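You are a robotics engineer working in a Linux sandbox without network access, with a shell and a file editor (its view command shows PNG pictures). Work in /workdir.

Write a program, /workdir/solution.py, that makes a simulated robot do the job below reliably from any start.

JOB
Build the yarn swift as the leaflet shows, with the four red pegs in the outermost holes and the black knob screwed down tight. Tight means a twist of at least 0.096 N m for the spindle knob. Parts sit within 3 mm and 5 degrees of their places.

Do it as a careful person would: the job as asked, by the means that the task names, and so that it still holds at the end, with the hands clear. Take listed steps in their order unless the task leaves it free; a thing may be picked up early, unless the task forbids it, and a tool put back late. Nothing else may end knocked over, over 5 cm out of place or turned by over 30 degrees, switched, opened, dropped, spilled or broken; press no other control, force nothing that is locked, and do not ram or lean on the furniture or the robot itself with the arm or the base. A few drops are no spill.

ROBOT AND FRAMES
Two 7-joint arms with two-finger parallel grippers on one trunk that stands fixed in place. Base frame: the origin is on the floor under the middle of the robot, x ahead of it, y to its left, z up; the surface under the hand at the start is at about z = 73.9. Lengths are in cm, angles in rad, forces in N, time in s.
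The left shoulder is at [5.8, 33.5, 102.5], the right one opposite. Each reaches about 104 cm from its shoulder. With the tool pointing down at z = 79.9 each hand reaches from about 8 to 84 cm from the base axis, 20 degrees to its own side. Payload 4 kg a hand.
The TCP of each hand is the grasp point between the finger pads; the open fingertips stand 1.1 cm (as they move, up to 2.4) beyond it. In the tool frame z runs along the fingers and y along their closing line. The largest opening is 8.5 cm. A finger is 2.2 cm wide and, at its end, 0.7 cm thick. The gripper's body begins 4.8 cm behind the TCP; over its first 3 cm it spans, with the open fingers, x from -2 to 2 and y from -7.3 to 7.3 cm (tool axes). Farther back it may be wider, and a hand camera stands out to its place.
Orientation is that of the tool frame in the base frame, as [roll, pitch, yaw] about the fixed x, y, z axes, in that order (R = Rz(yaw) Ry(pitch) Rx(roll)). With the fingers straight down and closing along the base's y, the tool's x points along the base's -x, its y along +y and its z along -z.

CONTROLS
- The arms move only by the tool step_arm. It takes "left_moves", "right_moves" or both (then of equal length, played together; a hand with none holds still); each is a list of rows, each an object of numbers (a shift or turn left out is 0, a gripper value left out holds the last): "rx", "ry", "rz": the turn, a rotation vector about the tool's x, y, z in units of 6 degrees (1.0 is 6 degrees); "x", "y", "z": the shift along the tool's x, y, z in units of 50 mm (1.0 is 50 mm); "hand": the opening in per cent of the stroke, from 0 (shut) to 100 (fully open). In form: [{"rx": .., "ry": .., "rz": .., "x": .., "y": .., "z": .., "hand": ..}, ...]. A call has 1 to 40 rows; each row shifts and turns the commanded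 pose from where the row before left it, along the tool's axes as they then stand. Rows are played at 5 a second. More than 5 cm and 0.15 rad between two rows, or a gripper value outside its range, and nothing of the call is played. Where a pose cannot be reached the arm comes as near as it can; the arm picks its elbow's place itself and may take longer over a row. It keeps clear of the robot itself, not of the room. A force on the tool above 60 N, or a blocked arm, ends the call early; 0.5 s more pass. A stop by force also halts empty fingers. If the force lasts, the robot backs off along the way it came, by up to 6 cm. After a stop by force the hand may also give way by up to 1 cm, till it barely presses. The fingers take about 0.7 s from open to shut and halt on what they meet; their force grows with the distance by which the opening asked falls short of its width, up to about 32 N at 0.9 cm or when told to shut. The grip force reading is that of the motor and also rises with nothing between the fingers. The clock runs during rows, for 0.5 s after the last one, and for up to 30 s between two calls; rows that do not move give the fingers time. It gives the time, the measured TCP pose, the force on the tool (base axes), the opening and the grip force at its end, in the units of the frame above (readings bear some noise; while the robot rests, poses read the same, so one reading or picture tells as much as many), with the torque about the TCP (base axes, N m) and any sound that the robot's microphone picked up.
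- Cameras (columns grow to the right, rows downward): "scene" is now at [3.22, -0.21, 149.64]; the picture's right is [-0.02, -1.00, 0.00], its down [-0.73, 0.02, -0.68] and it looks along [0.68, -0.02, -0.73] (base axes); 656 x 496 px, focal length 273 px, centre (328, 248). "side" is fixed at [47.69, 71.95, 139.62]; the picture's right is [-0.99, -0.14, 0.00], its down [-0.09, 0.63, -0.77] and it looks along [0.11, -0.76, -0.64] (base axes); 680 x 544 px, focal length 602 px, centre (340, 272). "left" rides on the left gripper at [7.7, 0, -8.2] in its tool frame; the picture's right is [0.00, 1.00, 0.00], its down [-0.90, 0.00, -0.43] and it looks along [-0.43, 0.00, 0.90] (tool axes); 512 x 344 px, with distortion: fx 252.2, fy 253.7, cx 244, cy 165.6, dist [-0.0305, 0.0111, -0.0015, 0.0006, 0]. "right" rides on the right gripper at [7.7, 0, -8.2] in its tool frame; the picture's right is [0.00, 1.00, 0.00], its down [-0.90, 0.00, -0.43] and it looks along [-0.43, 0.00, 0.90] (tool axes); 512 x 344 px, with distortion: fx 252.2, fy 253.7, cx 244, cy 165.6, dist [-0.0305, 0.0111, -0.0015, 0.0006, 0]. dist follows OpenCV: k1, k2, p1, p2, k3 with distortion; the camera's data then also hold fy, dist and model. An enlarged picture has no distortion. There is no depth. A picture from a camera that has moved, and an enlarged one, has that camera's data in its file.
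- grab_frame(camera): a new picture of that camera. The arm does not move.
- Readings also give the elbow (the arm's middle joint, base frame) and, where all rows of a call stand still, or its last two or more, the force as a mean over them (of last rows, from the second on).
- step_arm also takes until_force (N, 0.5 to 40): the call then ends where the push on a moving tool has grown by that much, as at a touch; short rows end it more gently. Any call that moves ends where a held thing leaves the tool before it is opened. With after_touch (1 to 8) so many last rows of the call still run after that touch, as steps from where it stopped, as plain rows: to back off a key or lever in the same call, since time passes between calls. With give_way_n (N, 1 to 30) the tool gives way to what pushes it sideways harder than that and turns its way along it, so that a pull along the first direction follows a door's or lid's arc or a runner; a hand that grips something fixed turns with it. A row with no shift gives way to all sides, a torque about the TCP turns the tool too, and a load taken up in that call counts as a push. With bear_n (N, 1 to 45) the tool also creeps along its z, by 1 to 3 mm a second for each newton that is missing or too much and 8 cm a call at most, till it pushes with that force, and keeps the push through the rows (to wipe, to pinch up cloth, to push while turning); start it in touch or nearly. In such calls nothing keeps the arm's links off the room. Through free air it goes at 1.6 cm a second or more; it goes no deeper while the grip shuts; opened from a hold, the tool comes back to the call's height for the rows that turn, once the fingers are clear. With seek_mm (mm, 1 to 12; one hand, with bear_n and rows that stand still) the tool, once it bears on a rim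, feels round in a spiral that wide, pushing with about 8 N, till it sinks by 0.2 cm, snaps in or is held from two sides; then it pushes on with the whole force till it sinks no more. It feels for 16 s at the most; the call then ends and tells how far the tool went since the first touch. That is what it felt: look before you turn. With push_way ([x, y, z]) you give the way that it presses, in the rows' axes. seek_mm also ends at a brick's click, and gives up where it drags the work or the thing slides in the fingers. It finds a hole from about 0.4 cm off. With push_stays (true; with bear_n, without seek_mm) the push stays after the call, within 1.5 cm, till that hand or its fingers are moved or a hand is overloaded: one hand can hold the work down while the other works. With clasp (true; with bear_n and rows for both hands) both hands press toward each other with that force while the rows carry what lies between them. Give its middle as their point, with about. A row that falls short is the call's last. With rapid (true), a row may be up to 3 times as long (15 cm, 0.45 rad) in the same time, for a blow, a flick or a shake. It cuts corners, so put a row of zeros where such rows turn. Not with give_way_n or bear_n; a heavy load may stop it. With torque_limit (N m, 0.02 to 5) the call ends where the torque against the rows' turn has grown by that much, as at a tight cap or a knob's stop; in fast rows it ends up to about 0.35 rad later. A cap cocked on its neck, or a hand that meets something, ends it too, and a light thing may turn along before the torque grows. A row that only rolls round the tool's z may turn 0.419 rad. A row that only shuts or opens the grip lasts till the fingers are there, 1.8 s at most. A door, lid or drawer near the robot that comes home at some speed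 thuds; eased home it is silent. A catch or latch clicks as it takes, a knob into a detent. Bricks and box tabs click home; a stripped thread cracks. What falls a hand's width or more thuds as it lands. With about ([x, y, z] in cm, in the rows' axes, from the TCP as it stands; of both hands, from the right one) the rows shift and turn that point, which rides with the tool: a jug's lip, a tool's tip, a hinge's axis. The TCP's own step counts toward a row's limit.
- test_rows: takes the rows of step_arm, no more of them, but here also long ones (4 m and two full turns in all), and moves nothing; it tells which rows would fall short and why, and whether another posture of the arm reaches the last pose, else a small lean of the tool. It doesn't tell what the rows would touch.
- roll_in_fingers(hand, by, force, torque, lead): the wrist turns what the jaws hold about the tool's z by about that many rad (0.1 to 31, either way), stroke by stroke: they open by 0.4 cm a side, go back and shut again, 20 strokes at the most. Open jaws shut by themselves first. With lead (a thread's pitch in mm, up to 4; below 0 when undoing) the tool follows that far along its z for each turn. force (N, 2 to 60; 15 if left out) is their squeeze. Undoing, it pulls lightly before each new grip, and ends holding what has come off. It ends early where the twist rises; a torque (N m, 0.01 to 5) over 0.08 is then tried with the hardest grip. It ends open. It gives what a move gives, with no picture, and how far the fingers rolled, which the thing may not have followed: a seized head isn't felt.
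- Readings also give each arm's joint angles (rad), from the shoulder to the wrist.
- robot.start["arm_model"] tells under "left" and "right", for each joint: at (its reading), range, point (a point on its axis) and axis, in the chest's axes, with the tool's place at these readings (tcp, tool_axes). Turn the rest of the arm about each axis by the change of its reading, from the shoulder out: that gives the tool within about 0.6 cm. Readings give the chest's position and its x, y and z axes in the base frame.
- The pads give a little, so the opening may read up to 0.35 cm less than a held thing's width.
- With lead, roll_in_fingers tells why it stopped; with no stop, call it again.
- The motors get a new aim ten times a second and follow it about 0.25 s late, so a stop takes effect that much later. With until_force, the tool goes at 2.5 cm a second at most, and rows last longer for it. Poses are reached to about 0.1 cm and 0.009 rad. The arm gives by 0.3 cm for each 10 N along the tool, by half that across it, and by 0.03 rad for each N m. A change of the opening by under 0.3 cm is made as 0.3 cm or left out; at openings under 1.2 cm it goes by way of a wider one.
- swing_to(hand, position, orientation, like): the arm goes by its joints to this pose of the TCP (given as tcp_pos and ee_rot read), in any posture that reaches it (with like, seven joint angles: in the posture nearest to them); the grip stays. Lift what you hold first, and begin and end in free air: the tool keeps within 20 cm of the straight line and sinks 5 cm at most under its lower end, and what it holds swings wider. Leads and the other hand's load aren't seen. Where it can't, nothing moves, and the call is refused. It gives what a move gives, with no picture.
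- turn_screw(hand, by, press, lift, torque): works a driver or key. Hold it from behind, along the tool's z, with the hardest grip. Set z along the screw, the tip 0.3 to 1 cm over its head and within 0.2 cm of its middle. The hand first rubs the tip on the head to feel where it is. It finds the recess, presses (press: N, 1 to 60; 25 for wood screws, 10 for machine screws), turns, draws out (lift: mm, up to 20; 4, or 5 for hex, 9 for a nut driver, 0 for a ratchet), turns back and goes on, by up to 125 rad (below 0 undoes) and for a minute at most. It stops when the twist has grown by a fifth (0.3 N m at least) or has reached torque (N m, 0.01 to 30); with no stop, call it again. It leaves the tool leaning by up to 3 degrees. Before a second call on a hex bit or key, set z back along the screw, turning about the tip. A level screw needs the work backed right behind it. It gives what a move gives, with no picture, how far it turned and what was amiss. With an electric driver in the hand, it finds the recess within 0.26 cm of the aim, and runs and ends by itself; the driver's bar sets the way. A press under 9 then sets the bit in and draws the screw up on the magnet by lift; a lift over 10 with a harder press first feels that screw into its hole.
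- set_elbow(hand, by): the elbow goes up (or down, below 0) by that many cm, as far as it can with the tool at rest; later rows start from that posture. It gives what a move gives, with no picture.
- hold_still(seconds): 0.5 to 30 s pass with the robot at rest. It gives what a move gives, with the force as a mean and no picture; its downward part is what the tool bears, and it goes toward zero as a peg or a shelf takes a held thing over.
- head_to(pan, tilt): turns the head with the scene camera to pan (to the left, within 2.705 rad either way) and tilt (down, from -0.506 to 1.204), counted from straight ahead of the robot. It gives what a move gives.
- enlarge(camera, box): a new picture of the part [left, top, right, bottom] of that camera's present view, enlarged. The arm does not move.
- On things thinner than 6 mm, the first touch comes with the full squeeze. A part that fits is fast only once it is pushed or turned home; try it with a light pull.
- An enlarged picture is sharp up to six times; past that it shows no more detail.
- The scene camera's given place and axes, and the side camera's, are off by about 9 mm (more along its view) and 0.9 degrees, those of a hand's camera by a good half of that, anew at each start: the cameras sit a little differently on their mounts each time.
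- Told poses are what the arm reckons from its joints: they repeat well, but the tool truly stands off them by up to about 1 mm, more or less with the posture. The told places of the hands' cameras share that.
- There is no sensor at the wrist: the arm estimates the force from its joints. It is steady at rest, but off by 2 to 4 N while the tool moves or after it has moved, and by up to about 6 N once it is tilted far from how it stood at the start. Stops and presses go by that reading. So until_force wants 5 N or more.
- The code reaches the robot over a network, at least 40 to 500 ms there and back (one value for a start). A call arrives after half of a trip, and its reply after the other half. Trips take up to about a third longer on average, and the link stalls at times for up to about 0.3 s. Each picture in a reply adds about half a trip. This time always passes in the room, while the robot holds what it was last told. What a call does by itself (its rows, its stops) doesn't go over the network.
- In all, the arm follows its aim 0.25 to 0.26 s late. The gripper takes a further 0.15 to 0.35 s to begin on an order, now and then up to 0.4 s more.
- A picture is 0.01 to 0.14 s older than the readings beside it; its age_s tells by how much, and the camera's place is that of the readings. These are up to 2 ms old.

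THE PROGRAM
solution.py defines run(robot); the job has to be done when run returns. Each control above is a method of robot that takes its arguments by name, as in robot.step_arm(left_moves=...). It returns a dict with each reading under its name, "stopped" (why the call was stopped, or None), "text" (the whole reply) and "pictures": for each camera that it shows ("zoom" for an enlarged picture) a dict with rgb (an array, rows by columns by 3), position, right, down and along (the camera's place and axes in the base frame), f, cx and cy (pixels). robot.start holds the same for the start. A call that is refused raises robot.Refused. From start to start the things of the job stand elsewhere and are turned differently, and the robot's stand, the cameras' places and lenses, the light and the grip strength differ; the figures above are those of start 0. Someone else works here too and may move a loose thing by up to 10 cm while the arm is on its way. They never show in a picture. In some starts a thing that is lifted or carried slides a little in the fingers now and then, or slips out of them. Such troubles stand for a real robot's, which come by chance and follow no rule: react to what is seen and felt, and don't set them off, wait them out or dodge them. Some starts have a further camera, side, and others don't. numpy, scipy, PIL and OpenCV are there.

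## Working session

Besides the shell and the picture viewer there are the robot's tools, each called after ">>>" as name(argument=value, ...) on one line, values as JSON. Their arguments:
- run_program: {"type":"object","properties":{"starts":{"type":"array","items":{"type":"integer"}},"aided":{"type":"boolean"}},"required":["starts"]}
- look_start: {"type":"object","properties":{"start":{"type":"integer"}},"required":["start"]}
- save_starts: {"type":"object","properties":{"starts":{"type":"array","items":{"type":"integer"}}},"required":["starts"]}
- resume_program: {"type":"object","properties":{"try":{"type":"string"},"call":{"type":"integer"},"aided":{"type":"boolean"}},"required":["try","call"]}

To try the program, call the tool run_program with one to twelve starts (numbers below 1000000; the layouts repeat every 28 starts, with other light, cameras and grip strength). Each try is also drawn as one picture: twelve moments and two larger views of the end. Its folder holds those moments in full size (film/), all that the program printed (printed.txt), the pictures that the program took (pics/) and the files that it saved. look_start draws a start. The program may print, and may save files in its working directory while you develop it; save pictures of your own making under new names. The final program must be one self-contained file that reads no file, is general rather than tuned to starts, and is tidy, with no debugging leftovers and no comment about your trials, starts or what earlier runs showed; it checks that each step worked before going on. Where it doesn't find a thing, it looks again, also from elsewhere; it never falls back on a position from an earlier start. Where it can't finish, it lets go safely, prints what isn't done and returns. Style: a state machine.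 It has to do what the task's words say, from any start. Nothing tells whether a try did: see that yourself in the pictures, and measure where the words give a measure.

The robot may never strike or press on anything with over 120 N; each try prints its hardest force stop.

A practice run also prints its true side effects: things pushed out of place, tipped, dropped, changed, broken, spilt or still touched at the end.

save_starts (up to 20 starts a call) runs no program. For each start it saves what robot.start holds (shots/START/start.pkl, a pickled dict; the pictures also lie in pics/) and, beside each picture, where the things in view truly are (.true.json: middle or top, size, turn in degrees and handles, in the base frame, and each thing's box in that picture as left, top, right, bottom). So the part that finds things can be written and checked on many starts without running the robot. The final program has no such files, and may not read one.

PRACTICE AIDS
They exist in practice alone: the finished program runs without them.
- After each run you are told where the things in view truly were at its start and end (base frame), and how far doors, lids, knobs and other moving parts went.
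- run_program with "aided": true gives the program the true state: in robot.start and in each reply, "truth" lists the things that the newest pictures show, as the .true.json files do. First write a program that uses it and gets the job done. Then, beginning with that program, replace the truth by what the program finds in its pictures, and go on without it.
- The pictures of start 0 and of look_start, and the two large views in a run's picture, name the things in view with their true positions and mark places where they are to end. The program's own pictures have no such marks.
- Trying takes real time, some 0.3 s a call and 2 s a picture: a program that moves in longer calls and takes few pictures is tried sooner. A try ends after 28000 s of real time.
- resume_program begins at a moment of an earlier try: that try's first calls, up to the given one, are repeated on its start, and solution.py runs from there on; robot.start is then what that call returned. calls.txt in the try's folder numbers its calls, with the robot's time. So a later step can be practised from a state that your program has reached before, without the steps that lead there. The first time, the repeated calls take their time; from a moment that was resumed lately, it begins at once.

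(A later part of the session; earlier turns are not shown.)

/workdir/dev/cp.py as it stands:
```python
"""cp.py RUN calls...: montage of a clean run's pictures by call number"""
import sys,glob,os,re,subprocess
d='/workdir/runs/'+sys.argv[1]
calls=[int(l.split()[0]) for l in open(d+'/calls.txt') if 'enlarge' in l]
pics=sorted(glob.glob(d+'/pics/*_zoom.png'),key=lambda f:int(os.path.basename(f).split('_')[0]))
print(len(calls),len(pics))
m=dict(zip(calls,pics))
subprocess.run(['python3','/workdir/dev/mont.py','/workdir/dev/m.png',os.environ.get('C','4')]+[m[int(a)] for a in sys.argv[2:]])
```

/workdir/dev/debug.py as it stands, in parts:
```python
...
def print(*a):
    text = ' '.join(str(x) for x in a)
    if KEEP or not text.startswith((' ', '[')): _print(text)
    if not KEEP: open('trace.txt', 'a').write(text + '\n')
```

```bash
cd /workdir && sed -n 175,250p runs/048_start273/calls.txt | tr '\n' ';'; echo; cat src/b_parts.py
```

```text
175 213.6 s enlarge;176 213.7 s enlarge;177 218.1 s step_arm;178 218.2 s enlarge;179 220.0 s step_arm;180 220.1 s test_rows;181 224.1 s step_arm;182 225.9 s step_arm;183 227.8 s step_arm;184 229.8 s hold_still;185 232.9 s step_arm;186 234.3 s step_arm;187 235.9 s step_arm;188 237.3 s step_arm;189 237.4 s test_rows;190 241.2 s step_arm;191 241.3 s enlarge;192 242.1 s enlarge;193 242.3 s enlarge;194 242.7 s enlarge;195 242.9 s enlarge;196 243.2 s enlarge;197 243.6 s enlarge;198 243.8 s enlarge;199 244.2 s test_rows;200 245.5 s step_arm;201 249.0 s step_arm;202 250.4 s step_arm;203 250.5 s enlarge;204 250.6 s enlarge;205 250.9 s enlarge;206 253.2 s hold_still;207 254.8 s step_arm;208 254.8 s test_rows;209 258.3 s step_arm;210 258.4 s enlarge;211 259.2 s enlarge;212 259.5 s enlarge;213 260.2 s enlarge;214 260.6 s enlarge;215 260.8 s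 enlarge;216 261.1 s enlarge;217 261.4 s enlarge;218 261.7 s enlarge;219 262.5 s enlarge;220 273.7 s enlarge;221 281.7 s enlarge;222 295.1 s test_rows;223 298.9 s step_arm;224 299.0 s enlarge;225 299.1 s enlarge;226 299.3 s enlarge;227 301.4 s step_arm;228 301.4 s test_rows;229 305.3 s step_arm;230 305.4 s test_rows;231 307.6 s hold_still;232 307.7 s enlarge;233 308.5 s enlarge;234 308.8 s enlarge;235 309.4 s enlarge;236 309.7 s enlarge;237 310.0 s enlarge;238 310.3 s enlarge;239 310.6 s enlarge;240 310.9 s enlarge;241 311.2 s test_rows;242 315.0 s step_arm;243 315.1 s enlarge;244 315.3 s enlarge;245 315.5 s enlarge;246 317.5 s step_arm;247 317.6 s test_rows;248 321.5 s step_arm;249 321.6 s test_rows;250 323.8 s hold_still;


# ---------------------------------------------------------------- the kit, at its nominal size

BAR_LENGTH, BAR_WIDTH, BAR_HEIGHT = 42.0, 3.05, 1.72
HOLE_PLACES, HOLE_RADIUS, BORE_RADIUS, NOTCH = (11.46, 15.28, 19.1), 0.508, 0.468, 1.6
FOOT_RADIUS, FOOT_HEIGHT, SPINDLE_TOP = 7.17, 2.26, 6.98
COLLAR_HEIGHT, KNOB_HEIGHT, PEG_HEIGHT, TENON = 1.52, 2.89, 8.56, 1.23
BLOCK_HALF, BLOCK_HEIGHT = 5.25, 1.4

# Turned parts: convex pieces, each a list of (radius, height) from the bottom up.
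PROFILES = {
    "foot": [[(FOOT_RADIUS, 0.58), (FOOT_RADIUS, 1.86), (6.8, FOOT_HEIGHT)],
             [(0.38, FOOT_HEIGHT), (0.38, SPINDLE_TOP)]],
    "collar": [[(1.585, 0), (1.63, 0.05), (1.63, 1.47), (1.585, COLLAR_HEIGHT)]],
    "knob": [[(1.04, 0), (1.04, 1.53)], [(1.58, 1.53), (1.58, 2.6), (1.31, KNOB_HEIGHT)]],
    "peg": [[(0.35, 0), (0.48, 0.15), (0.48, TENON)], [(0.868, TENON), (0.727, 7.2)],
            [(0.727, 7.2), (0.895, 7.62), (0.858, 8.16), (0.49, PEG_HEIGHT)]],
}


class Part:
    """One thing of the kit; its origin is the middle of its underside."""
    overturned = False
    likely, clear = 0.53, 0.72  # shares of its outline that have to show for it to be found, and to leave no doubt

    def __init__(self, kind, placed, scale):
        self.kind, self.pose, self.scale = kind, placed, scale
        self.quality = 0.0

    @property
    def place(self):
        return self.pose[:3, 3]

    @property
    def axis(self):
        return self.pose[:3, 2]

    @property
    def middle(self):
        return self.world(UP * self.height / 2)

    @property
    def upright(self):
        return self.axis[2] > 0.998

    @property
    def shape(self):
        """Points all over its outside."""
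        return self.world(self.skin)

    @property
    def close_up(self):
        """What a close look at it has to show."""
        return np.vstack([self.world(self.focus), around(self.middle, max(3.0, self.height / 2))])

    def at(self, placed):
        twin = copy.copy(self)
        twin.pose = placed
        return twin

    def world(self, points):
        return carried(self.pose, np.asarray(points) * self.scale)

    def local(self, points):
        return carried(np.linalg.inv(self.pose), points) / self.scale

    def moved(self, shift=(0, 0, 0), spin=np.eye(3), about=np.zeros(3)):
        return self.at(pose(about + shift - spin @ about, spin) @ self.pose)

    def gripped(self, tool):
        """The part as it lies once the tool's pads have squared and centred it."""
        closing = tool[:3, 1]
        return self.moved(closing * ((tool[:3, 3] - self.middle) @ closing),
                          turn(np.cross(self.flank(closing), closing)), self.middle)

    def hides(self, eye, points):
        eye, points = self.local(eye), self.local(points)
        return np.any([solid.blocks(eye, points, 0.15) for solid in self.solids], axis=0)


class Turned(Part):
    """The foot, the collar, the knob or a peg."""
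    SOLIDS = {kind: [Solid(np.vstack([ring(*point) for point in piece])) for piece in pieces]
              for kind, pieces in PROFILES.items()}

    def __init__(self, kind, placed, scale):
        super().__init__(kind, placed, scale)
        self.solids, self.height = self.SOLIDS[kind], PROFILES[kind][-1][-1][1]
        rings = [ring(radius, height, 8 + int(5 * radius)) for piece in PROFILES[kind]
                 for lower, upper in zip(piece, piece[1:]) for radius, height in line(lower, upper, 1.5)]
        self.skin = np.vstack([np.zeros(3), *rings])
        self.focus = self.skin[self.skin[:, 2] < 3]

    def columns(self):
        """What it takes up, seen from above: rows of two end points, a radius and the height of the top."""
        return [[*self.world(UP * piece[0][1])[:2], *self.world(UP * piece[-1][1])[:2],
                 max(piece)[0] * self.scale, self.world(solid.corners)[:, 2].max()]
                for piece, solid in zip(PROFILES[self.kind], self.solids)]

    def resembles(self, other):
        return other.kind == self.kind

    def headings(self):
        """The headings with which a hand can hold it, its axis lying flat between the pads."""
        if abs(self.axis[2]) > 0.99:
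            return np.arange(36) * 10 * DEG
        return bearing(self.axis) + np.array([0, np.pi])

    def flank(self, closing):
        """The way that the side faces on which a pad closes."""
        return closing - self.axis * (self.axis @ closing)

    def tipped(self, heading):
        return tipping(self.axis, heading)

    def outline(self, view):
        """Points on the edges that the view should show, and the edges' directions."""
        eye = self.local(view.eye)
        points, tangents = [], []
        for solid in self.solids:
            pixels = view.project(self.world(solid.corners)).astype(np.float32)
            order = cv2.convexHull(pixels, returnPoints=False).ravel()
            order = np.r_[order, order[0]]
            run = np.r_[0, np.cumsum(length(np.diff(pixels[order], axis=0)))]
            marks = np.linspace(0, run[-1], int(np.clip(run[-1] / 4, 24, 140)), endpoint=False)
            side = np.searchsorted(run, marks, "right") - 1
            first, step = solid.corners[order[side]], np.diff(solid.corners[order], axis=0)[side]
            rim = first + step * ((marks - run[side]) / np.diff(run)[side])[:, None]
            free = np.ones(len(rim), bool)
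            for other in self.solids:
                if other is not solid:
                    free &= ~other.blocks(eye, rim, 0.02, beyond=9.0)
            points.append(rim[free])
            tangents.append(step[free])
        if self.kind == "collar" and not 0 < eye[2] < COLLAR_HEIGHT:
            bore = ring(BORE_RADIUS, COLLAR_HEIGHT - 0.05 if eye[2] > 0 else 0.05, 36)
            points.append(bore)
            tangents.append(np.cross(UP, bore))
        if self.kind == "peg" and eye[2] - PEG_HEIGHT > 0.4 * length(eye[:2]):
            crown = ring(0.49, PEG_HEIGHT, 30)
            points.append(crown)
            tangents.append(np.cross(UP, crown))
        return np.vstack(points), np.vstack(tangents)


class Bar(Part):
    """One of the two arms, along its x axis: "pale" is notched above, "dark" below."""
    height = BAR_HEIGHT
    likely, clear = 0.72, 0.88  # other things have straight edges too
    solids = [Solid(list(itertools.product((-BAR_LENGTH / 2, BAR_LENGTH / 2),
                                           (-BAR_WIDTH / 2, BAR_WIDTH / 2), (0, BAR_HEIGHT))))]
    holes = np.array([(side * x, 0, BAR_HEIGHT) for side in (-1, 1) for x in HOLE_PLACES])
    skin = np.vstack([line(corner, corner * (-1, 1, 1), 1.0) for corner in solids[0].corners[:4]])
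    focus = solids[0].corners * (0.15, 1, 1)

    @property
    def heading(self):
        return bearing(self.pose[:3, 0])

    @property
    def overturned(self):
        return self.axis[2] < abs(self.pose[2, 1])

    def columns(self):
        stops = self.world(line(-AHEAD, AHEAD, 0.7) * (BAR_LENGTH / 2 - 0.5) + UP * BAR_HEIGHT / 2)
        half_high = abs(self.pose[2, 1:3]) @ (BAR_WIDTH, BAR_HEIGHT) * self.scale / 2
        return [[*start[:2], *end[:2], BAR_WIDTH / 2 * self.scale, max(start[2], end[2]) + half_high]
                for start, end in zip(stops, stops[1:])]

    def resembles(self, other):
        return isinstance(other, Bar) and abs(np.sin(other.heading - self.heading)) < 0.2

    def headings(self):
        return self.heading + np.array([0, np.pi])

    def flank(self, closing):
        return max((side * self.pose[:3, k] for side in (-1, 1) for k in (1, 2)), key=closing.dot)

    def tipped(self, heading):
        return nearest(tipping(self.pose[:3, 0], heading) - np.pi / 2, 0, np.pi)

    def outline(self, view):
        eye = self.local(view.eye)
        x, y = BAR_LENGTH / 2, BAR_WIDTH / 2
        sides = [((end * x, 0.2 - y), (end * x, y - 0.2), end * eye[0] - x) for end in (-1, 1)]
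        sides += [((end * (NOTCH + 0.3), side * y), (end * (x - 0.2), side * y), side * eye[1] - y)
                  for end in (-1, 1) for side in (-1, 1)]
        edges = [ring(HOLE_RADIUS, 0) + hole for hole in self.holes if eye[2] > BAR_HEIGHT + 0.15 * abs(eye[1])]
        in_notch = (self.kind == "pale") == (eye[2] > 0)
        if abs(eye[2] - BAR_HEIGHT / 2) > 1 + max(0.15 * abs(eye[1]), 0.7 * abs(eye[0]) * in_notch):
            edges.append(ring(BORE_RADIUS, BAR_HEIGHT * (0.5 if in_notch else eye[2] > 0)))
        on_rings = sum(map(len, edges))
        for (start, end, before), (height, above) in itertools.product(sides, ((0, -eye[2]),
                                                                               (BAR_HEIGHT, eye[2] - BAR_HEIGHT))):
            least, most = sorted((before, above))  # of a face seen at a grazing angle, either edge may show
            if most > 0.15 * abs(least) and not 0.025 * most < least < 0.15 * most:
                edges.append(line((*start, height), (*end, height), 0.2))
        if not edges:
            return np.zeros((2, 0, 3))
        points, tangents = np.vstack(edges), np.vstack([np.gradient(edge, axis=0) for edge in edges])
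        pixels_apart = np.where(np.arange(1, len(points)) < on_rings, 2.5, 10)
        run = np.cumsum(length(np.diff(view.project(self.world(points)), axis=0)) / pixels_apart)
        spaced = np.flatnonzero(np.diff(run // 1)) + 1
        return points[spaced], tangents[spaced]


class Block(Part):
    """The square block on the tray that the pegs come in."""
    height = BLOCK_HEIGHT
    skin = np.array(list(itertools.product((-BLOCK_HALF, BLOCK_HALF), (-BLOCK_HALF, BLOCK_HALF), (0, BLOCK_HEIGHT))))
    solids = [Solid(skin * (1, 1, 0.7))]  # a little low, so that it does not hide what lies on it

    def columns(self):
        rows = line((1 - BLOCK_HALF, 1 - BLOCK_HALF, BLOCK_HEIGHT), (1 - BLOCK_HALF, BLOCK_HALF - 1, BLOCK_HEIGHT), 2)
        return [[*start[:2], *end[:2], 1.15, end[2]]
                for start, end in zip(self.world(rows), self.world(rows * (-1, 1, 1)))]


def new_part(kind, placed, scale):
    return (Turned if kind in PROFILES else Bar)(kind, placed, scale)


# ---------------------------------------------------------------- the gripper

WIDE_OPEN = 8.5
PAD = 1.1  # half the width of a finger

# For each kind: the height at which it is held, its width there, and how far the fingertips go past that.
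GRIPS = {"foot": (5.0, 0.76, 2.0), "collar": (0.76, 3.26, 0.5), "knob": (2.07, 3.16, 0.7), "peg": (4.4, 1.6, 2.0),
         "pale": (0.86, BAR_WIDTH, 0.5), "dark": (0.86, BAR_WIDTH, 0.5)}
BAR_GRIP = 3.3  # an arm is held this far from its middle, so that the camera sees the spindle's hole
SLIDES = {"pale": (4.0,), "dark": (4.0,), "peg": (1.2, -1.0)}  # grips farther along, where the usual one has no room


def fingertip(opening):
    """How far the fingertips stand beyond the TCP."""
    return np.sqrt(5.715 ** 2 - ((opening - 1.25) / 2) ** 2) - 3.315


def gripper_pieces(opening):
    """Half of the hand as prisms along the tool's x: (x from, x to, outline in y and z)."""
    pad, tip = opening / 2, fingertip(opening)
    return [
        (-PAD, PAD, [(pad, tip - 3.75), (pad, tip), (pad + 0.75, tip), (pad + 0.75, tip - 3.75)]),
        (-0.8, 0.8, [(pad + 0.7, tip - 4), (pad + 0.7, tip - 0.6), (pad + 1.4, tip - 0.6),
                     (pad + 1.7, tip - 4)]),
        (-1.5, 1.5, [(pad + 0.3, tip - 5.6), (pad + 0.3, tip - 3.6), (pad + 1.8, tip - 3.6),
                     (pad + 3.1, tip - 4.3), (7.0, -6.6), (7.0, -8)]),
        (-2.0, 2.0, [(0, -8), (0, -4.8), (3.8, -4.8), (3.8, -8)]),
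        (-5.6, -3.0, [(0, -12.3), (0, -8.5), (1.5, -8.5), (1.5, -12.3)]),
        (6.5, 10.1, [(0, -11.7), (0, -8), (1.5, -8), (1.5, -11.7)]),
        (3.7, 8.1, [(0, -19), (0, -13.8), (5, -13.8), (5, -19)]),
    ]


def gripper_skin(opening):
    """Points all over the hand and its wrist, in the tool's frame."""
    hand = [(x, side * y, z) for back, front, outline in gripper_pieces(opening) for side in (-1, 1)
            for start, end in zip(outline, outline[1:] + outline[:1]) for y, z in line(start, end, 1.6)[1:]
            for x in np.linspace(back, front, int((front - back) / 1.6) + 2)]
    return np.vstack([hand, *(ring(np.interp(back, (13, 14, 28), (4, 4.8, 5.6)), -back, 18)
                              for back in range(8, 37, 2))])


class Fingers:
    """The fingers of a hand, as something that stands in a camera's way."""

    def __init__(self, tool, opening):
        self.to_tool = np.linalg.inv(tool)
        self.solids = [Solid([(x, side * y, z) for x in (back, front) for y, z in outline])
                       for back, front, outline in gripper_pieces(opening)[:3] for side in (-1, 1)]

    def hides(self, eye, points):
        eye, points = carried(self.to_tool, eye), carried(self.to_tool, points)
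        return np.any([solid.blocks(eye, points, 0.2) for solid in self.solids], axis=0)
```

```bash
cd /workdir; cmp solution.py dev/solution_046.py && echo same; C=3 W=520 H=380 python3 dev/cp.py 048_start273 203 219 224 225 226 235; cat src/h_scene.py
```

```text
same
385 385


# ---------------------------------------------------------------- the swift

class Seat(NamedTuple):
    """Where a part goes: on which part, where in that part's frame, and how far in from the first touch."""
    base: str
    place: tuple
    depth: float

    def mouth(self, base):
        return base.world(self.place + UP * self.depth)


def on_spindle(height, recess=0.0):
    return Seat("foot", (0, 0, height), SPINDLE_TOP - recess - height)


def in_hole(bar, side):
    return Seat(bar, (side * HOLE_PLACES[-1], 0, BAR_HEIGHT - TENON), TENON)


SEATS = {  # in the leaflet's order
    "collar": on_spindle(FOOT_HEIGHT),
    "pale": on_spindle(FOOT_HEIGHT + COLLAR_HEIGHT),
    "dark": on_spindle(FOOT_HEIGHT + COLLAR_HEIGHT, BAR_HEIGHT / 2),
    "knob": on_spindle(SPINDLE_TOP - 0.5),
    "peg 1": in_hole("dark", -1), "peg 2": in_hole("dark", 1),
    "peg 3": in_hole("pale", -1), "peg 4": in_hole("pale", 1),
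}
THREAD_PITCH, THREAD_LENGTH = 0.125, 0.78


def kind_of(name):
    return name.split()[0]


class Scene:
    """What is known of the kit: where the loose parts were last seen, and what is put together."""

    def __init__(self, tray, scale=1.0, bars=()):
        self.tray, self.scale = tray, scale
        self.loose = {bar.kind: Bar(bar.kind, bar.pose, scale) for bar in bars}
        self.seated, self.tight, self.cross_heading = [], False, 0.0
        self.dark_tip = 0.0  # a single peg may weigh its end of the dark arm down
        self.block = None
        self.doubted = []  # places at which a close look found nothing

    def missing(self):
        return [name for name in ("foot", *self.waiting()) if name not in self.loose]

    def waiting(self):
        return [name for name in SEATS if name not in self.seated]

    def forget(self, name):
        self.loose.pop(name, None)
        self.seated = [other for other in self.seated if other != name]

    def note_seated(self, name):
        self.forget(name)
        self.seated.append(name)

    def note_block(self):
        """Places the block by the pegs that stand in it, and forgets any that seemed to lie inside it."""
        places = [part.place for part in self.loose.values() if part.kind == "peg" and part.upright]
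        if len(places) > 2 and not self.block:
            places = carried(np.linalg.inv(self.tray.pose), places) * (1, 1, 0)
            self.block = Block("block", self.tray.pose @ pose((places.min(0) + places.max(0)) / 2), self.scale)
            self.loose = {name: part for name, part in self.loose.items() if not self.buries(part)}

    def note_tray(self, tray):
        """Follows the tray, with all that is on it, if it has been shifted."""
        shift, turned = tray.pose @ np.linalg.inv(self.tray.pose), tray.heading - self.tray.heading
        seen_whole = length(tray.half - self.tray.half) < 0.7
        if seen_whole and length(tray.centre - self.tray.centre) + abs(turned) * TRAY_HALF[1] > 1:
            self.block = self.block and self.block.at(shift @ self.block.pose)
            self.loose = {name: part.at(shift @ part.pose) for name, part in self.loose.items()}
            self.tray, self.cross_heading = tray, self.cross_heading + turned

    def buries(self, part):
        solid = [thing for thing in self.things(part.kind) if thing.kind in ("block", "foot")]
        core = part.middle + 0.6 * (part.shape - part.middle)
        return (Obstacles(self.tray, solid).ground(core, -0.4) > core[:, 2] + 0.5).any()

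    def doubt(self, part, eye):
        """How much speaks against a thing that seems to be seen like this."""
        looked_in_vain = any(length((part.middle - place)[:2]) < 3 for place in self.doubted)
        seen_twice = any(length(np.cross(part.middle - eye, other.middle - eye)) < 1.2 * length(part.middle - eye)
                         for other in self.things() if part.resembles(other))
        return (0.06 * (not part.upright) + 0.01 * max(0, -self.tray.margin(part.middle)) + 0.12 * looked_in_vain
                + 0.5 * seen_twice + 0.25 * self.buries(part))

    def part(self, name):
        return self.on_seat(name) if name in self.seated else self.loose[name]

    def on_seat(self, name):
        seat, axes = SEATS[name], turn(UP * self.cross_heading)
        base = self.part(seat.base)
        place = base.world(seat.place - UP * THREAD_LENGTH * (name == "knob" and self.tight))
        if name == "dark":
            axes = axes @ turn(UP * np.pi / 2) @ turn([0, self.dark_tip, 0])
        return new_part(kind_of(name), pose(place, base.pose[:3, :3] if isinstance(base, Bar) else axes), self.scale)

    def goal(self, name):
        """A part as it is to be held on its seat: level, even if that is tipped."""
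        part = self.on_seat(name)
        return part.at(pose(part.place, turn(UP * bearing(part.pose[:3, 0]))))

    def after(self, turned=0.0, **moved):
        """The scene as it will be once the cross is turned or loose parts are moved."""
        twin = copy.copy(self)
        twin.cross_heading, twin.loose = self.cross_heading + turned, {**self.loose, **moved}
        return twin

    def with_cross(self, hub, heading):
        """The scene with the pale arm lying this way and, if that is elsewhere, the swift standing under this hub."""
        foot = self.loose["foot"]
        shift = (hub - foot.place) * (1, 1, 0)
        return self.after(nearest(heading - self.cross_heading, 0, np.pi),
                          foot=foot.moved(shift * (length(shift) > 0.5)))

    def things(self, *but):
        names = [*self.loose, *(self.seated if "foot" in self.loose else ())]
        return [self.part(name) for name in names if name not in but] + [self.block] * bool(self.block)

    def obstacles(self, *but):
        strays = (self.tray.behind(part.middle) + 4 for part in self.loose.values())
        return Obstacles(self.tray, self.things(*but), max([BEHIND_TRAY, *strays]))

    def spots(self, name, near):
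        """The part as it might rest on free places of the mat, the nearest places first."""
        part, obstacles = new_part(kind_of(name), pose(), self.scale), self.obstacles(name)
        headings = {"peg": (0, 45, 90, 135), "pale": (90, 82, 98), "dark": (90, 82, 98)}.get(part.kind, (0,))
        count = 1 if part.kind in ("foot", "pale", "dark") else None
        ways = [way for heading in headings for way in attitudes(part.kind, self.tray.heading + heading * DEG)[:count]]
        ways = list({axes.tobytes(): (axes, height) for axes, height in ways}.values())
        places = free_spots(obstacles, *((2.5, 1.5) if isinstance(part, Bar) else (4.5, 3.0)))
        for place, (axes, height) in itertools.product(sorted(places, key=lambda place: length(place - near)), ways):
            spot = part.at(pose(place + (UP * height - axes[:, 2] * part.height / 2) * self.scale, axes))
            if obstacles.beside(spot.shape).min() > 1 and self.tray.margin(spot.shape).min() > 0.5:
                yield spot
```

View /workdir/dev/m.png

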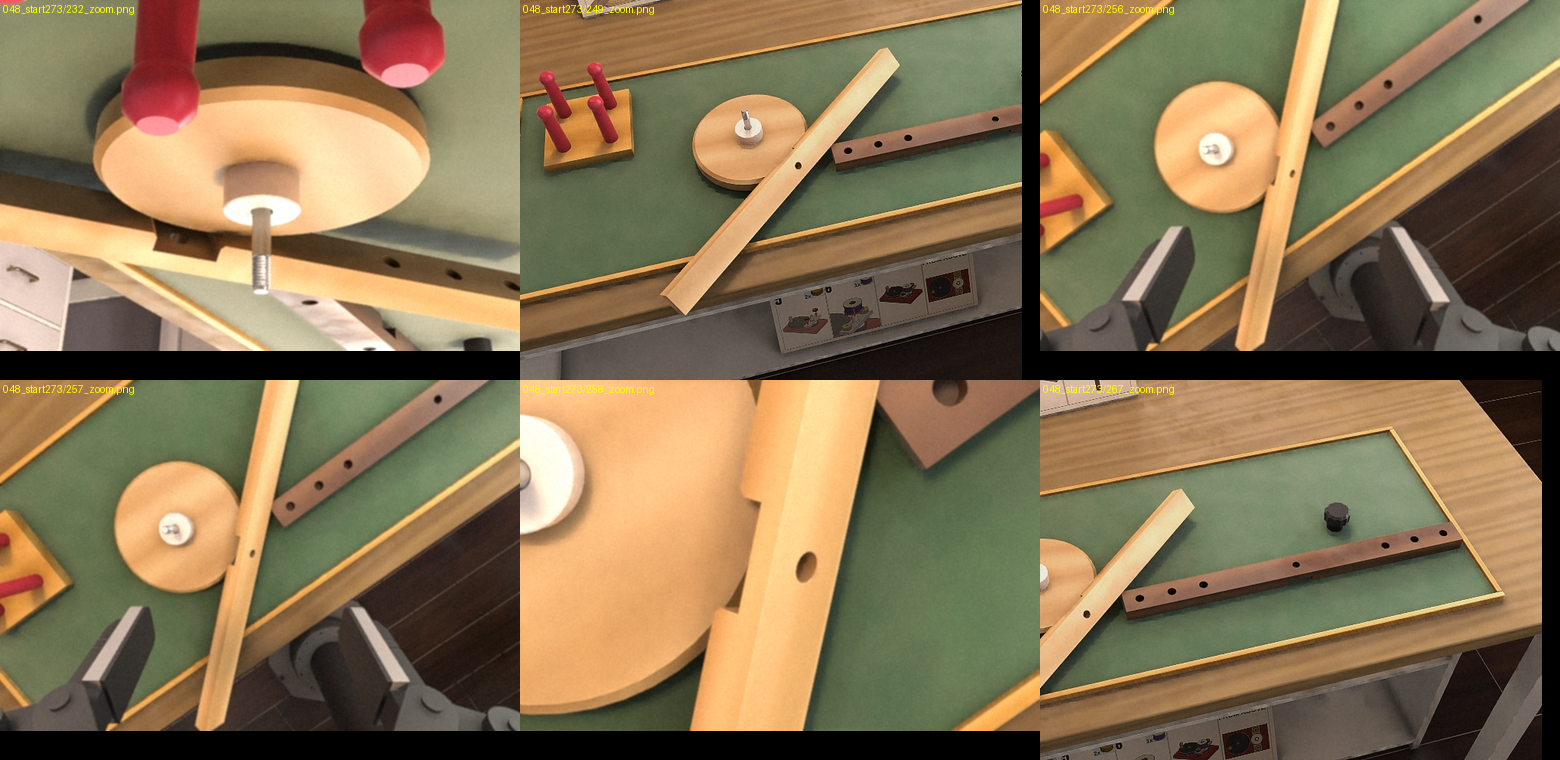

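```bash
cd /workdir && cat dev/mc2.py; echo ------; cat dev/base.py | head -60; echo ------; grep -n "class Obstacles" -A48 src/*.py | cut -d- -f3- | cut -c1-130; grep -n "def attitudes" -A22 src/e_find.py
```

```text
"""mc2.py KIND A:B [v]: plans for parts that have rolled against something"""
import sys; ARGS=sys.argv[1:]; sys.argv=['x']
exec(open('/workdir/dev/mc.py').read().split("if sys.argv[0]")[0])
def rolled(B,rng):
    S=B.scene; low=Obstacles(S.tray,[t for t in S.things(B.name,*S.seated)])
    def gap(q): return min(low.beside(q.shape).min()+0.2,S.tray.margin(q.shape).min()+0.1)
    while True:
        q=drop(B,rng)
        if gap(q)<0: continue
        way=np.cross(UP,q.axis)*rng.choice([-1,1]) if abs(q.axis[2])<.5 else level(rng.random()*7)
        for k in range(100):
            if gap(q.moved(way*.1))<0: break
            q=q.moved(way*.1)
        else: continue
        for k in range(600):
            t=q.moved(way*.03+rng.normal(size=3)*(.02,.02,0),turn(UP*rng.normal()*.02),q.middle)
            if gap(t)>=0: q=t
        return q
kind=ARGS[0]; T=collections.Counter()
for it in range(*map(int,ARGS[1].split(':'))):
    n=it%20; B=world(n); f=f'/workdir/dev/cache/m2{kind}{n}.pkl'
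    if not os.path.exists(f): dry(B,None,kind); pickle.dump((B.scene,B.name),open(f,'wb'))
    B.scene,B.name=pickle.load(open(f,'rb')); S=B.scene; B.spot=None; rng=np.random.default_rng(it); B.aim=lambda *a: False
    if kind=='peg':
        for k in range(rng.integers(4)): S.note_seated(B.name); B.choose()
    S.loose[B.name]=q=rolled(B,rng); out=[]; t0=time.time(); CALLS[0]=0
    try:
        for _ in range(10):
            st=B.choose()
            if st is State.END or not B.name.startswith(kind) or st is State.TIGHTEN: break
            if st is State.DETOUR: st=B.detour()
            if st.name=='PUSH': P=B.route().push(B.steps); out.append('turn' if P.name=='pale' else 'push'); B.scene=S=P.scenes[-1]; continue
            if B.spot: S.loose[B.name]=B.spot; out.append('stop')
            else: S.note_seated(B.name)
        else: out.append('LOOP')
    except Setback as x: out.append('FAIL')
    T[' '.join(out)]+=1
    if 'v' in ARGS or len(out)>3 or out and out[-1][0] in 'FL':
        print(it,n,' '.join(out),'at',q.middle[:2],'foot %.0f'%length((q.middle-S.loose['foot'].place)[:2]),'block',S.block.local(q.middle)[:2],'axis',(q.axis@S.tray.pose[:3,:3]),'margin %.1f'%S.tray.margin(q.shape).min(),'%.0fs'%(time.time()-t0),flush=True)
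print(T)
------
import time
import numpy as np
import cv2
from scipy.spatial.transform import Rotation as Rot
np.set_printoptions(precision=2, suppress=True, linewidth=200)
D = np.radians

def down(yaw, lean=0.0):
    return (Rot.from_euler('z', yaw) * Rot.from_euler('y', np.pi - lean)).as_matrix()
def unit(a): return np.array([np.cos(a), np.sin(a), 0.0])
def near(a, ref, period=2*np.pi): return ref + (a - ref + period/2) % period - period/2

class Arm:
    def __init__(self, robot, side, st):
        self.robot, self.side = robot, side
        self.sh = np.array([6, 33.3 if side == 'left' else -33.3, 102.5])
        self.read(st)
        self.cp = self.p.copy()
        psi = np.arctan2(*(self.p - self.sh)[1::-1])
        h = np.arctan2(-self.R[0, 1], self.R[1, 1])
        self.h = near(h, psi + np.pi + (-1 if side == 'left' else 1) * self.q[6])
        self.lean = np.arcsin(self.R[:, 2] @ unit(self.h))
    def read(self, r):
        s = self.side
        self.last = r
        self.p = np.array(r[s + '_tcp_pos'], float)
        self.R = Rot.from_euler('xyz', r[s + '_ee_rot']).as_matrix()
        self.w = r[s + '_width']; self.F = np.array(r[s + '_wrist_force']); self.T = np.array(r[s + '_wrist_torque'])
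        self.q = r[s + '_joint angles']
    def rows(self, p, h, lean, width=None, step=3.0, turn=0.14, n=None):
        p = np.asarray(p, float)
        n = n or int(max(1, np.ceil(np.linalg.norm(p - self.cp) / step), np.ceil(np.hypot(h - self.h, lean - self.lean) / turn)))
        out = []
        dp = (p - self.cp) / n
        Rk = down(self.h, self.lean)
        for k in range(1, n + 1):
            Rn = down(self.h + (h - self.h) * k / n, self.lean + (lean - self.lean) * k / n)
            d = Rk.T @ dp / 5
            r = np.degrees(Rot.from_matrix(Rk.T @ Rn).as_rotvec()) / 6
            row = dict(x=d[0], y=d[1], z=d[2], rx=r[0], ry=r[1], rz=r[2])
            if width is not None: row['hand'] = float(np.clip(width / 8.5 * 100, 0, 100))
            out.append({a: float(b) for a, b in row.items()})
            Rk = Rn
        self.cp, self.h, self.lean = p.copy(), h, lean
        return out
    def play(self, rows, **kw):
        for i in range(0, len(rows), 40):
            r = self.robot.step_arm(**{self.side + '_moves': rows[i:i + 40]}, **kw)
            self.read(r)
            if r['stopped']:
                self.cp = self.p.copy()
                break
        return r
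    def say(self, r, tag):
        extra = [l for l in r['text'].split('\n') if not l.startswith(('left_', 'right_', 'chest', 'head', 'time_s', 'left joints', 'right joints'))]
        print(self.side[0], tag, 'got', self.p, 'rot(deg)', np.degrees(Rot.from_matrix(self.R @ down(self.h, self.lean).T).as_rotvec()), 'w', self.w, 'F', self.F, 'T', self.T, 'q7', self.q[6], 't', r['time_s'], r['stopped'] or '', extra or '')
    def go(self, p, h=None, lean=None, width=None, step=3.0, n=None, tail=0, **kw):
        h = self.h if h is None else h
        lean = self.lean if lean is None else lean
        r = self.play(self.rows(p, h, lean, width, step, n=n) + [{'x': 0.0}] * tail, **kw)
------
src/e_find.py:111:class Obstacles:
    """The tray and things on it, as upright columns to keep clear of."""

    def __init__(self, tray, things, behind=BEHIND_TRAY):
        rows = np.array([column for thing in things for column in thing.columns()]).reshape(-1, 6)
        self.starts, ends, self.behind = rows[:, :2] @ (1, 1j), rows[:, 2:4] @ (1, 1j), behind
        self.tray, self.runs, self.radii, self.tops = tray, ends - self.starts + 1e-6, rows[:, 4], rows[:, 5]

    def beside(self, points):
        """How far each point lies outside each column, seen from above."""
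        offsets = points[:, None, :2] @ (1, 1j) - self.starts
        return abs(offsets - np.clip((offsets * self.runs ** -1).real, 0, 1) * self.runs) - self.radii

    def room(self, points):
        """The least gap between the points and the columns, with some allowance for sideways errors."""
        behind = self.behind - self.tray.behind(points)
        low = points[points[:, 2] < self.tops.max(initial=0) + 4]
        return np.maximum(self.beside(low) - 0.25, low[:, 2:] - self.tops).min(initial=behind)

    def ground(self, points, margin=0.0):
        """The height of the highest thing under each point, or within `margin` of it."""
        return np.maximum(self.tray.floor(points), ((self.beside(points) < margin) * self.tops).max(1, initial=0))

    def rise(self, points, margin):
        """How far the points have to go up to clear everything by `margin`."""
        return max(0.0, (self.ground(points, margin) + margin - points[:, 2]).max())


# ---------------------------------------------------------------- finding things

SURE = 0.6  # the share of its outline that has to show of a part in its expected place

# Length, width and height of the patch that each thing makes.
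PATCHES = {"foot": (14, 14, 2), "pale": (42, 3.2, 1.5), "dark": (42, 3.2, 1.5),
           "collar": (3.2, 3.2, 1), "knob": (3.2, 3.2, 1.7), "peg": (7, 1.6, 0.9)}
LOOK_ALIKES = {"peg": "peg", "knob": "dark", "collar": "pale"}


def sure(part):
    if part.quality < SURE:
        raise Setback(f"the {part.kind} is not seen clearly")
    return part


def likeliest(fits):
    """Of fits that are made one by one, the first that is clearly right, or else the best, if there is any."""
    best = None
    for part in fits:
        best = part if best is None or part.quality > best.quality else best
197:def attitudes(kind, heading):
198-    """The ways in which a kind of thing may rest, the usual one first: its axes and the height of its middle."""
199-    def tipped(towards, angle=90):
200-        return turn(UP * towards) @ turn([0, angle * DEG, 0])
201-
202-    if kind == "collar":
203-        return [(np.eye(3), COLLAR_HEIGHT / 2)] + [(tipped(step * 30 * DEG), 1.63) for step in range(6)]
204-    if kind == "knob":
205-        return ([(tipped(0, angle), KNOB_HEIGHT / 2) for angle in (0, 180)]
206-                + [(tipped(step * 30 * DEG, 88), 1.55) for step in range(12)])
207-    if kind == "peg":
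208-        return [(np.eye(3), PEG_HEIGHT / 2 + 0.1), (tipped(heading), 0.88), (tipped(heading + np.pi), 0.88)]
209-    if kind == "foot":
210-        return [(np.eye(3), SPINDLE_TOP / 2)] + [(tipped(step * 60 * DEG, 9), SPINDLE_TOP / 2 + 1) for step in range(6)]
211-    flat = turn(UP * heading)
212-    rolled = [(flat @ turn(AHEAD * roll * DEG), 1.5) for roll in (90, 25, -25, 65, -65)]
213-    slanted = [(tipped(heading, slope) @ turn(AHEAD * roll * DEG), 4.0) for roll in (0, 90) for slope in (9, -9)]
214-    return [(flat, BAR_HEIGHT / 2), *rolled, *slanted]
215-
216-
217-def marks(bar, view, hidden_by):
218-    """For each point on the bar's ends and holes, whether the view shows it."""
219-    edges = Edges(bar, view, hidden_by)
```

```bash
cd /workdir && cat dev/mc.py; echo -----; cat dev/mc3.py | head -40; echo -----; cat dev/x_drop.py; sed -n 217,290p src/e_find.py
```

```text
"""mc.py KIND N: share of dropped parts for which there is a plan"""
exec(open('/workdir/dev/p1.py').read().split("if __name__")[0]); np.set_printoptions(precision=1,suppress=True)
import collections
def wrist(arm,st):
    R=st.tool[:3,:3];v=st.place-31*R[:,2]-arm.shoulder;d=length(v);u=v/d;up=UP-u*u[2];up/=length(up)
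    a=(42.1**2-31.45**2+d*d)/2/d;h=np.sqrt(max(0,42.1**2-a*a));ft=((d-a)*u-h*up)/31.45@R
    return d,np.arccos(np.clip(ft[2],-1,1)),np.arctan2(ft[1],ft[0])
def ok(arm,st):
    d,q6,q7=wrist(arm,st); r=st.heading-arm.inward(st.place)
    return d<73 and q6<2.0 and (abs(r)<1.2 or abs(q7)<2.85 and np.sign(q7)==np.sign(r))
CALLS=[0]
def cp(arm,*sts): CALLS[0]+=1; return all(ok(arm,s) for s in sts)
Arm.can_pass=cp
def drop(B,rng):
    S=B.scene;p=S.loose[B.name];g=B.goal()
    low=Obstacles(S.tray,[t for t in S.things(B.name,*S.seated)])
    while True:
        at=p.place+rng.random()*(g.place-p.place)+rng.normal(size=3)*(6 if p.kind=='peg' else 4)
        A=attitudes(p.kind,0); axes,h=A[1] if p.kind=='peg' else A[rng.choice([0,0,1,-1])]
        at[2]=min(S.tray.floor(at),S.tray.centre[2]); axes=turn(UP*rng.random()*7)@axes
        q=p.at(pose(at+(UP*h-axes[:,2]*p.height/2)*S.scale,axes)); m=S.tray.margin(q.shape)
        if low.beside(q.shape).min()>0 and (m.min()>0 or m.max()<-RIM_WIDTH and rng.random()<0.5) and m.min()>-12: return q
if sys.argv[0].endswith('mc.py'):
  kind=sys.argv[1]; rng=np.random.default_rng(1); T=collections.Counter()
  for it in range(*map(int,sys.argv[2].split(':'))):
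    n=it%20; B=world(n); f=f'/workdir/dev/cache/{kind}{n}.pkl'
    if not os.path.exists(f): dry(B,None,kind); pickle.dump((B.scene,B.name),open(f,'wb'))
    B.scene,B.name=pickle.load(open(f,'rb')); S=B.scene; B.spot=None; rng=np.random.default_rng(it)
    if kind=='peg':
        for k in range(rng.integers(4)): S.forget(B.name); S.seated.append(B.name); B.choose()
    S.loose[B.name]=q=drop(B,rng); out=[]; t0=time.time(); CALLS[0]=0
    try:
        for _ in range(10):
            st=B.choose()
            if st is State.END or not B.name.startswith(kind) or st is State.TIGHTEN: break
            if st.name=='PUSH': P=B.route().push(len(out)); out.append('turn' if P.name=='pale' else 'push'); B.scene=S=P.scenes[-1]; continue
            if B.spot: S.loose[B.name]=B.spot; out.append('stop')
            else: S.forget(B.name); S.seated.append(B.name)
        else: out.append('LOOP')
    except Setback as x: out.append('FAIL'+'')
    T[' '.join(out)]+=1
    if 'v' in sys.argv or out and out[-1][0] in 'FL':
        d=q.middle-S.loose['foot'].place
        print(it,n,out,'at',q.middle[:2],'hub',(d@turn(UP*S.cross_heading))[:2],'axis',(q.axis@turn(UP*S.cross_heading)),'margin %.1f'%S.tray.margin(q.shape).min(),'%.1fs'%(time.time()-t0),CALLS,flush=True)
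  print(T)
-----
"""mc3.py KIND IT...: why shoves fail"""
import sys; A4=sys.argv[1:]; sys.argv=['x']
src=open('/workdir/dev/mc2.py').read()
exec(src.split("kind=ARGS[0]")[0])
def case(kind,it):
    n=it%20; B=world(n); f=f'/workdir/dev/cache/m2{kind}{n}.pkl'
    if not os.path.exists(f): dry(B,None,kind); pickle.dump((B.scene,B.name),open(f,'wb'))
    B.scene,B.name=pickle.load(open(f,'rb')); S=B.scene; B.spot=None; rng=np.random.default_rng(it); B.aim=lambda *a: False
    if kind=='peg':
        for k in range(rng.integers(4)): S.note_seated(B.name); B.choose()
    S.loose[B.name]=q=rolled(B,rng)
    while True:
        st=B.choose()
        if st is State.DETOUR: return B
        S.note_seated(B.name)
def picture(B,extra=()):
    S=B.scene; q=S.loose[B.name]; im=np.full((500,500,3),255,np.uint8); c=q.middle
    px=lambda p: (int(250-(p[1]-c[1])*10),int(250-(p[0]-c[0])*10))
    g=S.tray.grid(0); cv2.polylines(im,[np.array([px(p) for p in (g[0,0],g[0,-1],g[-1,-1],g[-1,0])])],True,(0,150,0),2)
    for t in S.things():
        for x0,y0,x1,y1,r,top in t.columns():
            col=(255,0,0) if t is q else {'foot':(200,170,120),'block':(200,200,100),'peg':(150,0,80)}.get(t.kind,(170,170,170))
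            o=im.copy(); cv2.line(o,px((x0,y0)),px((x1,y1)),col,int(20*r)); im=cv2.addWeighted(o,.6,im,.4,0)
    for path in extra: cv2.arrowedLine(im,px(path[0]),px(path[-1]),(0,0,255),1)
    return im
if A4 and __name__=='__main__':
  ims=[]
  for it in map(int,A4[1:]):
    B=case(A4[0],it); S=B.scene; R=B.route(); P=list(R.shoves()); st=[p for p in P if p.stroke(B.arms)]
    print(it,B.name,'at',R.part.middle,'grip',bool(R.way(goal=R.part)),len(R.transfers(R.part,R.part)),'shoves',len(P),'strokes',len(st),'turns',len(list(R.turns())),flush=True)
    ims.append(picture(B,[p.path for p in st]))
  mont(ims,4,W=400,labels=A4[1:])
-----

# ---- DEV: fault injection, to practise the recovery from a lost load
DROP_P = dict(foot=0.1, collar=0.4, pale=0.1, dark=0.2, knob=0.5, peg=0.4)
DROP = dict(left=None, done=set())
def prelude(B):
    global RNG
    RNG = np.random.default_rng(int(B.robot.start['pictures']['scene']['rgb'].astype(int).sum()) + globals().get('SEED', 0))
_fetch = Builder.fetch
def _fetch2(self):
    DROP['left'] = None
    r = _fetch(self)
    if self.name not in DROP['done'] and RNG.random() < DROP_P[kind_of(self.name)]:
        DROP['left'] = RNG.uniform(2, (2 if self.name == 'foot' else 8) + length((self.goal().place - self.arm.held.place)[:2]))
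    DROP['done'].add(self.name)
    return r
Builder.fetch = _fetch2
_pw = Builder.post_watcher
def _pw2(self):
    DROP['left'] = None
    return _pw(self)
Builder.post_watcher = _pw2
_play = Arm.play
def _play2(self, rows, touch=None):
    if self.load and DROP['left'] is not None and not touch:
        for k, r in enumerate(rows):
            DROP['left'] -= 5 * length([r['x'], r['y'], r['z']])
            if DROP['left'] < 0 and k < 38:
                DROP['left'] = None
                rows = [dict(r) for r in rows[:k + 1]]
                rows[max(0, k - 1)]['hand'] = float(100 * (self.opening + 0.8) / WIDE_OPEN)
                self.step(rows + [row()] * 2); self.step([{'hand': 0}])
                print(f'INJECTED DROP {self.load.kind} at {self.stance.place} call {len(REC.log) - 1}')
                self.check_load()
                raise Setback('still held after the injected drop')
    return _play(self, rows, touch)
Arm.play = _play2
def marks(bar, view, hidden_by):
    """For each point on the bar's ends and holes, whether the view shows it."""
    edges = Edges(bar, view, hidden_by)
    on_marks = abs(edges.points[:, 1]) < BAR_WIDTH / 2 - 0.1
    return edges.match(0.06).found[on_marks] if on_marks.any() else np.zeros(0)


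def settle_bar(bar, views, shift, hidden_by, height):
    """Fits a bar; since long edges prove little, its ends and holes decide how far along and which way up it lies."""
    axes, tilt = turn(UP * bar.heading), np.array([4 * height, 3 * height, 3 * shift]) * DEG
    best = bar = fit(bar, views, (shift, shift, height), tilt, axes, hidden_by=hidden_by)
    shown, eye = marks(bar, views[0], hidden_by), bar.local(views[0].eye)
    rolls = (0, np.pi) if abs(eye[2] - BAR_HEIGHT / 2) > 0.45 * abs(eye[1]) else (0,)
    for roll in rolls if np.sum(shown - 0.7) < 12 else ():
        twin = bar.moved(spin=turn(roll * bar.pose[:3, 0]), about=bar.middle)
        twin = fit(twin, views, (2.5, shift / 2, height / 2), tilt / 4, axes, hidden_by=hidden_by)
        twin_shown = marks(twin, views[0], hidden_by)
        if np.sum(twin_shown - 0.6) > np.sum(shown - 0.6) + 3:
            best, shown = twin, twin_shown
    best.quality *= np.sqrt((shown.sum() + 3) / (len(shown) + 5))
    return best


def settle(part, views, shift, hidden_by, height=0.3):
    """Fits a part that rests somewhere near where it is thought to be."""
    if isinstance(part, Bar):
        return settle_bar(part, views, shift, hidden_by, height)
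    spread = (shift, shift, height)
    if abs(part.axis[2]) > 0.998:
        plumb = part.moved(spin=turn(np.cross(part.axis, UP * part.axis[2])), about=part.middle)
        return fit(plumb, views, spread, hidden_by=hidden_by)
    return fit(part, views, spread, np.array([5, 5, 10]) * DEG, turn(UP * bearing(part.axis)), hidden_by=hidden_by)


def fit_whole_bar(bar, view, shift, axes):
    """Fits a bar that may be a hole or more out of place along its length."""
    step = (HOLE_PLACES[1] - HOLE_PLACES[0]) * bar.pose[:3, 0]
    for sides in ([0], [-1, 0, 1], [0]):
        bar = max((fit(bar.moved(side * step), [view], shift, [1.2 * DEG] * 3, axes) for side in sides),
                  key=lambda part: part.quality)
    return bar


def candidates(kind, patch, view, scene):
    """Fits of the kind at a patch, in each attitude and on each surface along that line of sight."""
    (spot, heading), known, scale = patch, scene.things(), scene.scale
    ground = Obstacles(scene.tray, [thing for thing in known if thing.kind not in ("collar", "knob", "peg")]).ground
    surfaces = sorted({*ground(line(spot, view.on_plane(view.project(spot), spot[2] + 10), 1.0)).round(1)})
    for (axes, height), surface in itertools.product(attitudes(kind, heading), surfaces):
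        part = new_part(kind, pose(axes=axes), scale)
        over_patch = (SPINDLE_TOP / 2 - PATCHES[kind][2]) * (kind == "foot")
        middle = view.on_plane(view.project(spot), surface + height * scale - over_patch)
        if surface < ground(middle[None], 0.5)[0] + 1.6:
            part = part.moved(middle + UP * over_patch - part.middle)
            part = settle(part, [view], 0.7, known, 1.2 if isinstance(part, Bar) else 0.4)
            if 0.45 < part.quality < part.clear:
                part = likeliest([part, settle(part, [view], 0.4, known, 0.7 if isinstance(part, Bar) else 0.2)])
            part = scene.tray.surfaced(part, view.eye)
            part.quality -= scene.doubt(part, view.eye) + 0.4 * max(0, 0.75 - view.shows(part.shape, known).mean())
            yield part


def search(camera, whole, kind, scene):
    """A thing of this kind that the camera sees apart from the known ones, or None."""
    long, wide, _ = PATCHES[kind]

    def fits():
        for patch in patches(kind, whole, scene.tray, scene.things(), 3):
            ends = patch[0] + np.outer((-1, 1), level(patch[1])) * (long - wide) / 2
            view = camera.look(np.vstack([around(end, wide / 2 + 1.5) for end in ends]))
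            yield from candidates(kind, patch, view, scene)

    part = likeliest(fits())
    return part if part and part.quality > part.likely else None
```

```bash
cd /workdir && sed -n 1,60p dev/p1.py; python3 - <<'E'
import pickle,glob,json
print(sorted(int(x.split('/')[-1]) for x in glob.glob('/workdir/shots/*'))[:30])
E
grep -n "INJECTED DROP \(pale\|dark\)" runs/0{30,41,42}_*/printed.txt | wc -l; grep -c "TURN_OVER" runs/0{30,40,41,42,44}_*/trace.txt | grep -v ":0"
```

```text
"""planner dry run on the true layouts"""
exec(open('/workdir/dev/h.py').read())
class Fake:
    Refused=KeyError
    def test_rows(s,**k): return {'text':'every row is in reach'}
    def __init__(s,n): s.start=pickle.load(open(f'/workdir/shots/{n}/start.pkl','rb'))
def world(n):
    B=Builder(Fake(n)); e=shot_truth(n); s=tscale([e]); B.calibrated=True
    T=Tray.__new__(Tray); S=B.scene=Scene(T,s)
    for k in('foot','collar','pale','dark','knob'): S.loose[k]=tpart(tr(e,k)[0],k,s)
    for i,t in enumerate(tr(e,'peg')): S.loose[f'peg {i+1}']=tpart(t,'peg',s)
    f=tr(e,'foot')[0]; T.heading=(f['yaw']+90)*DEG; T.centre=S.loose['foot'].place-6*level(T.heading); T.half=np.array([14.85,40.1])*s
    S.note_block()
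    for a in B.arms: a.stance=a.rest
    return B
def uv(B,p): return ((p-B.scene.tray.centre)@turn(UP*B.scene.tray.heading))[:2].round(0).astype(int).tolist()
def dry(B,tag,upto=None):
    t0=time.time(); out=[]; S=B.scene
    for _ in range(14):
        st=B.choose()
        if st is State.TIGHTEN: S.tight=True; out.append('screw %.0f'%min(a.span(S.loose['foot'].place) for a in B.arms)); continue
        if st is State.DETOUR: B.aim=lambda *a: False; st=B.detour(); out.append('DETOUR')
        if st is not State.FETCH or (upto and B.name.startswith(upto)): break
        c,arm,g,p=B.route().transfers(S.loose[B.name],B.goal())[0]
        w=''
        if not B.spot:
            seat=SEATS[B.name]; m=seat.mouth(S.part(seat.base)); L=lookouts(B.arms[arm is B.arms[0]],m,p.heading,S.tray,S.things(B.name))
            w=' W%.0f/%.0f/%d'%(nearest(L[0].heading-p.heading-np.pi/2,0,np.pi)/DEG,length((L[0].place-m)[:2]),len(L)) if L else ' WNONE'
        out.append('%s%s %s%.0f/%.0f c%.1f'%(B.name.replace(' ',''),uv(B,B.spot.place) if B.spot else '',arm.side[0],g.lean/DEG,p.lean/DEG,c)+w)
        if B.spot: S.loose[B.name]=B.goal()
        else: S.forget(B.name); S.seated.append(B.name)
    if tag is not None: print(tag,' | '.join(out),'%.1fs'%(time.time()-t0))
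if __name__=='__main__' and sys.argv[0].endswith('p1.py'):
  for n in [int(x) for x in sys.argv[1:]] or range(20):
    try: dry(world(n),n)
    except Setback as x: print(n,'FAIL',x)
[0, 1, 2, 3, 4, 5, 6, 7, 8, 9, 10, 11, 12, 13, 14, 15, 16, 17, 18, 19, 28, 29, 30, 31, 32, 33, 34, 35, 36, 37]
22
runs/030_start29/trace.txt:1
runs/030_start35/trace.txt:1
runs/041_start173/trace.txt:1
```

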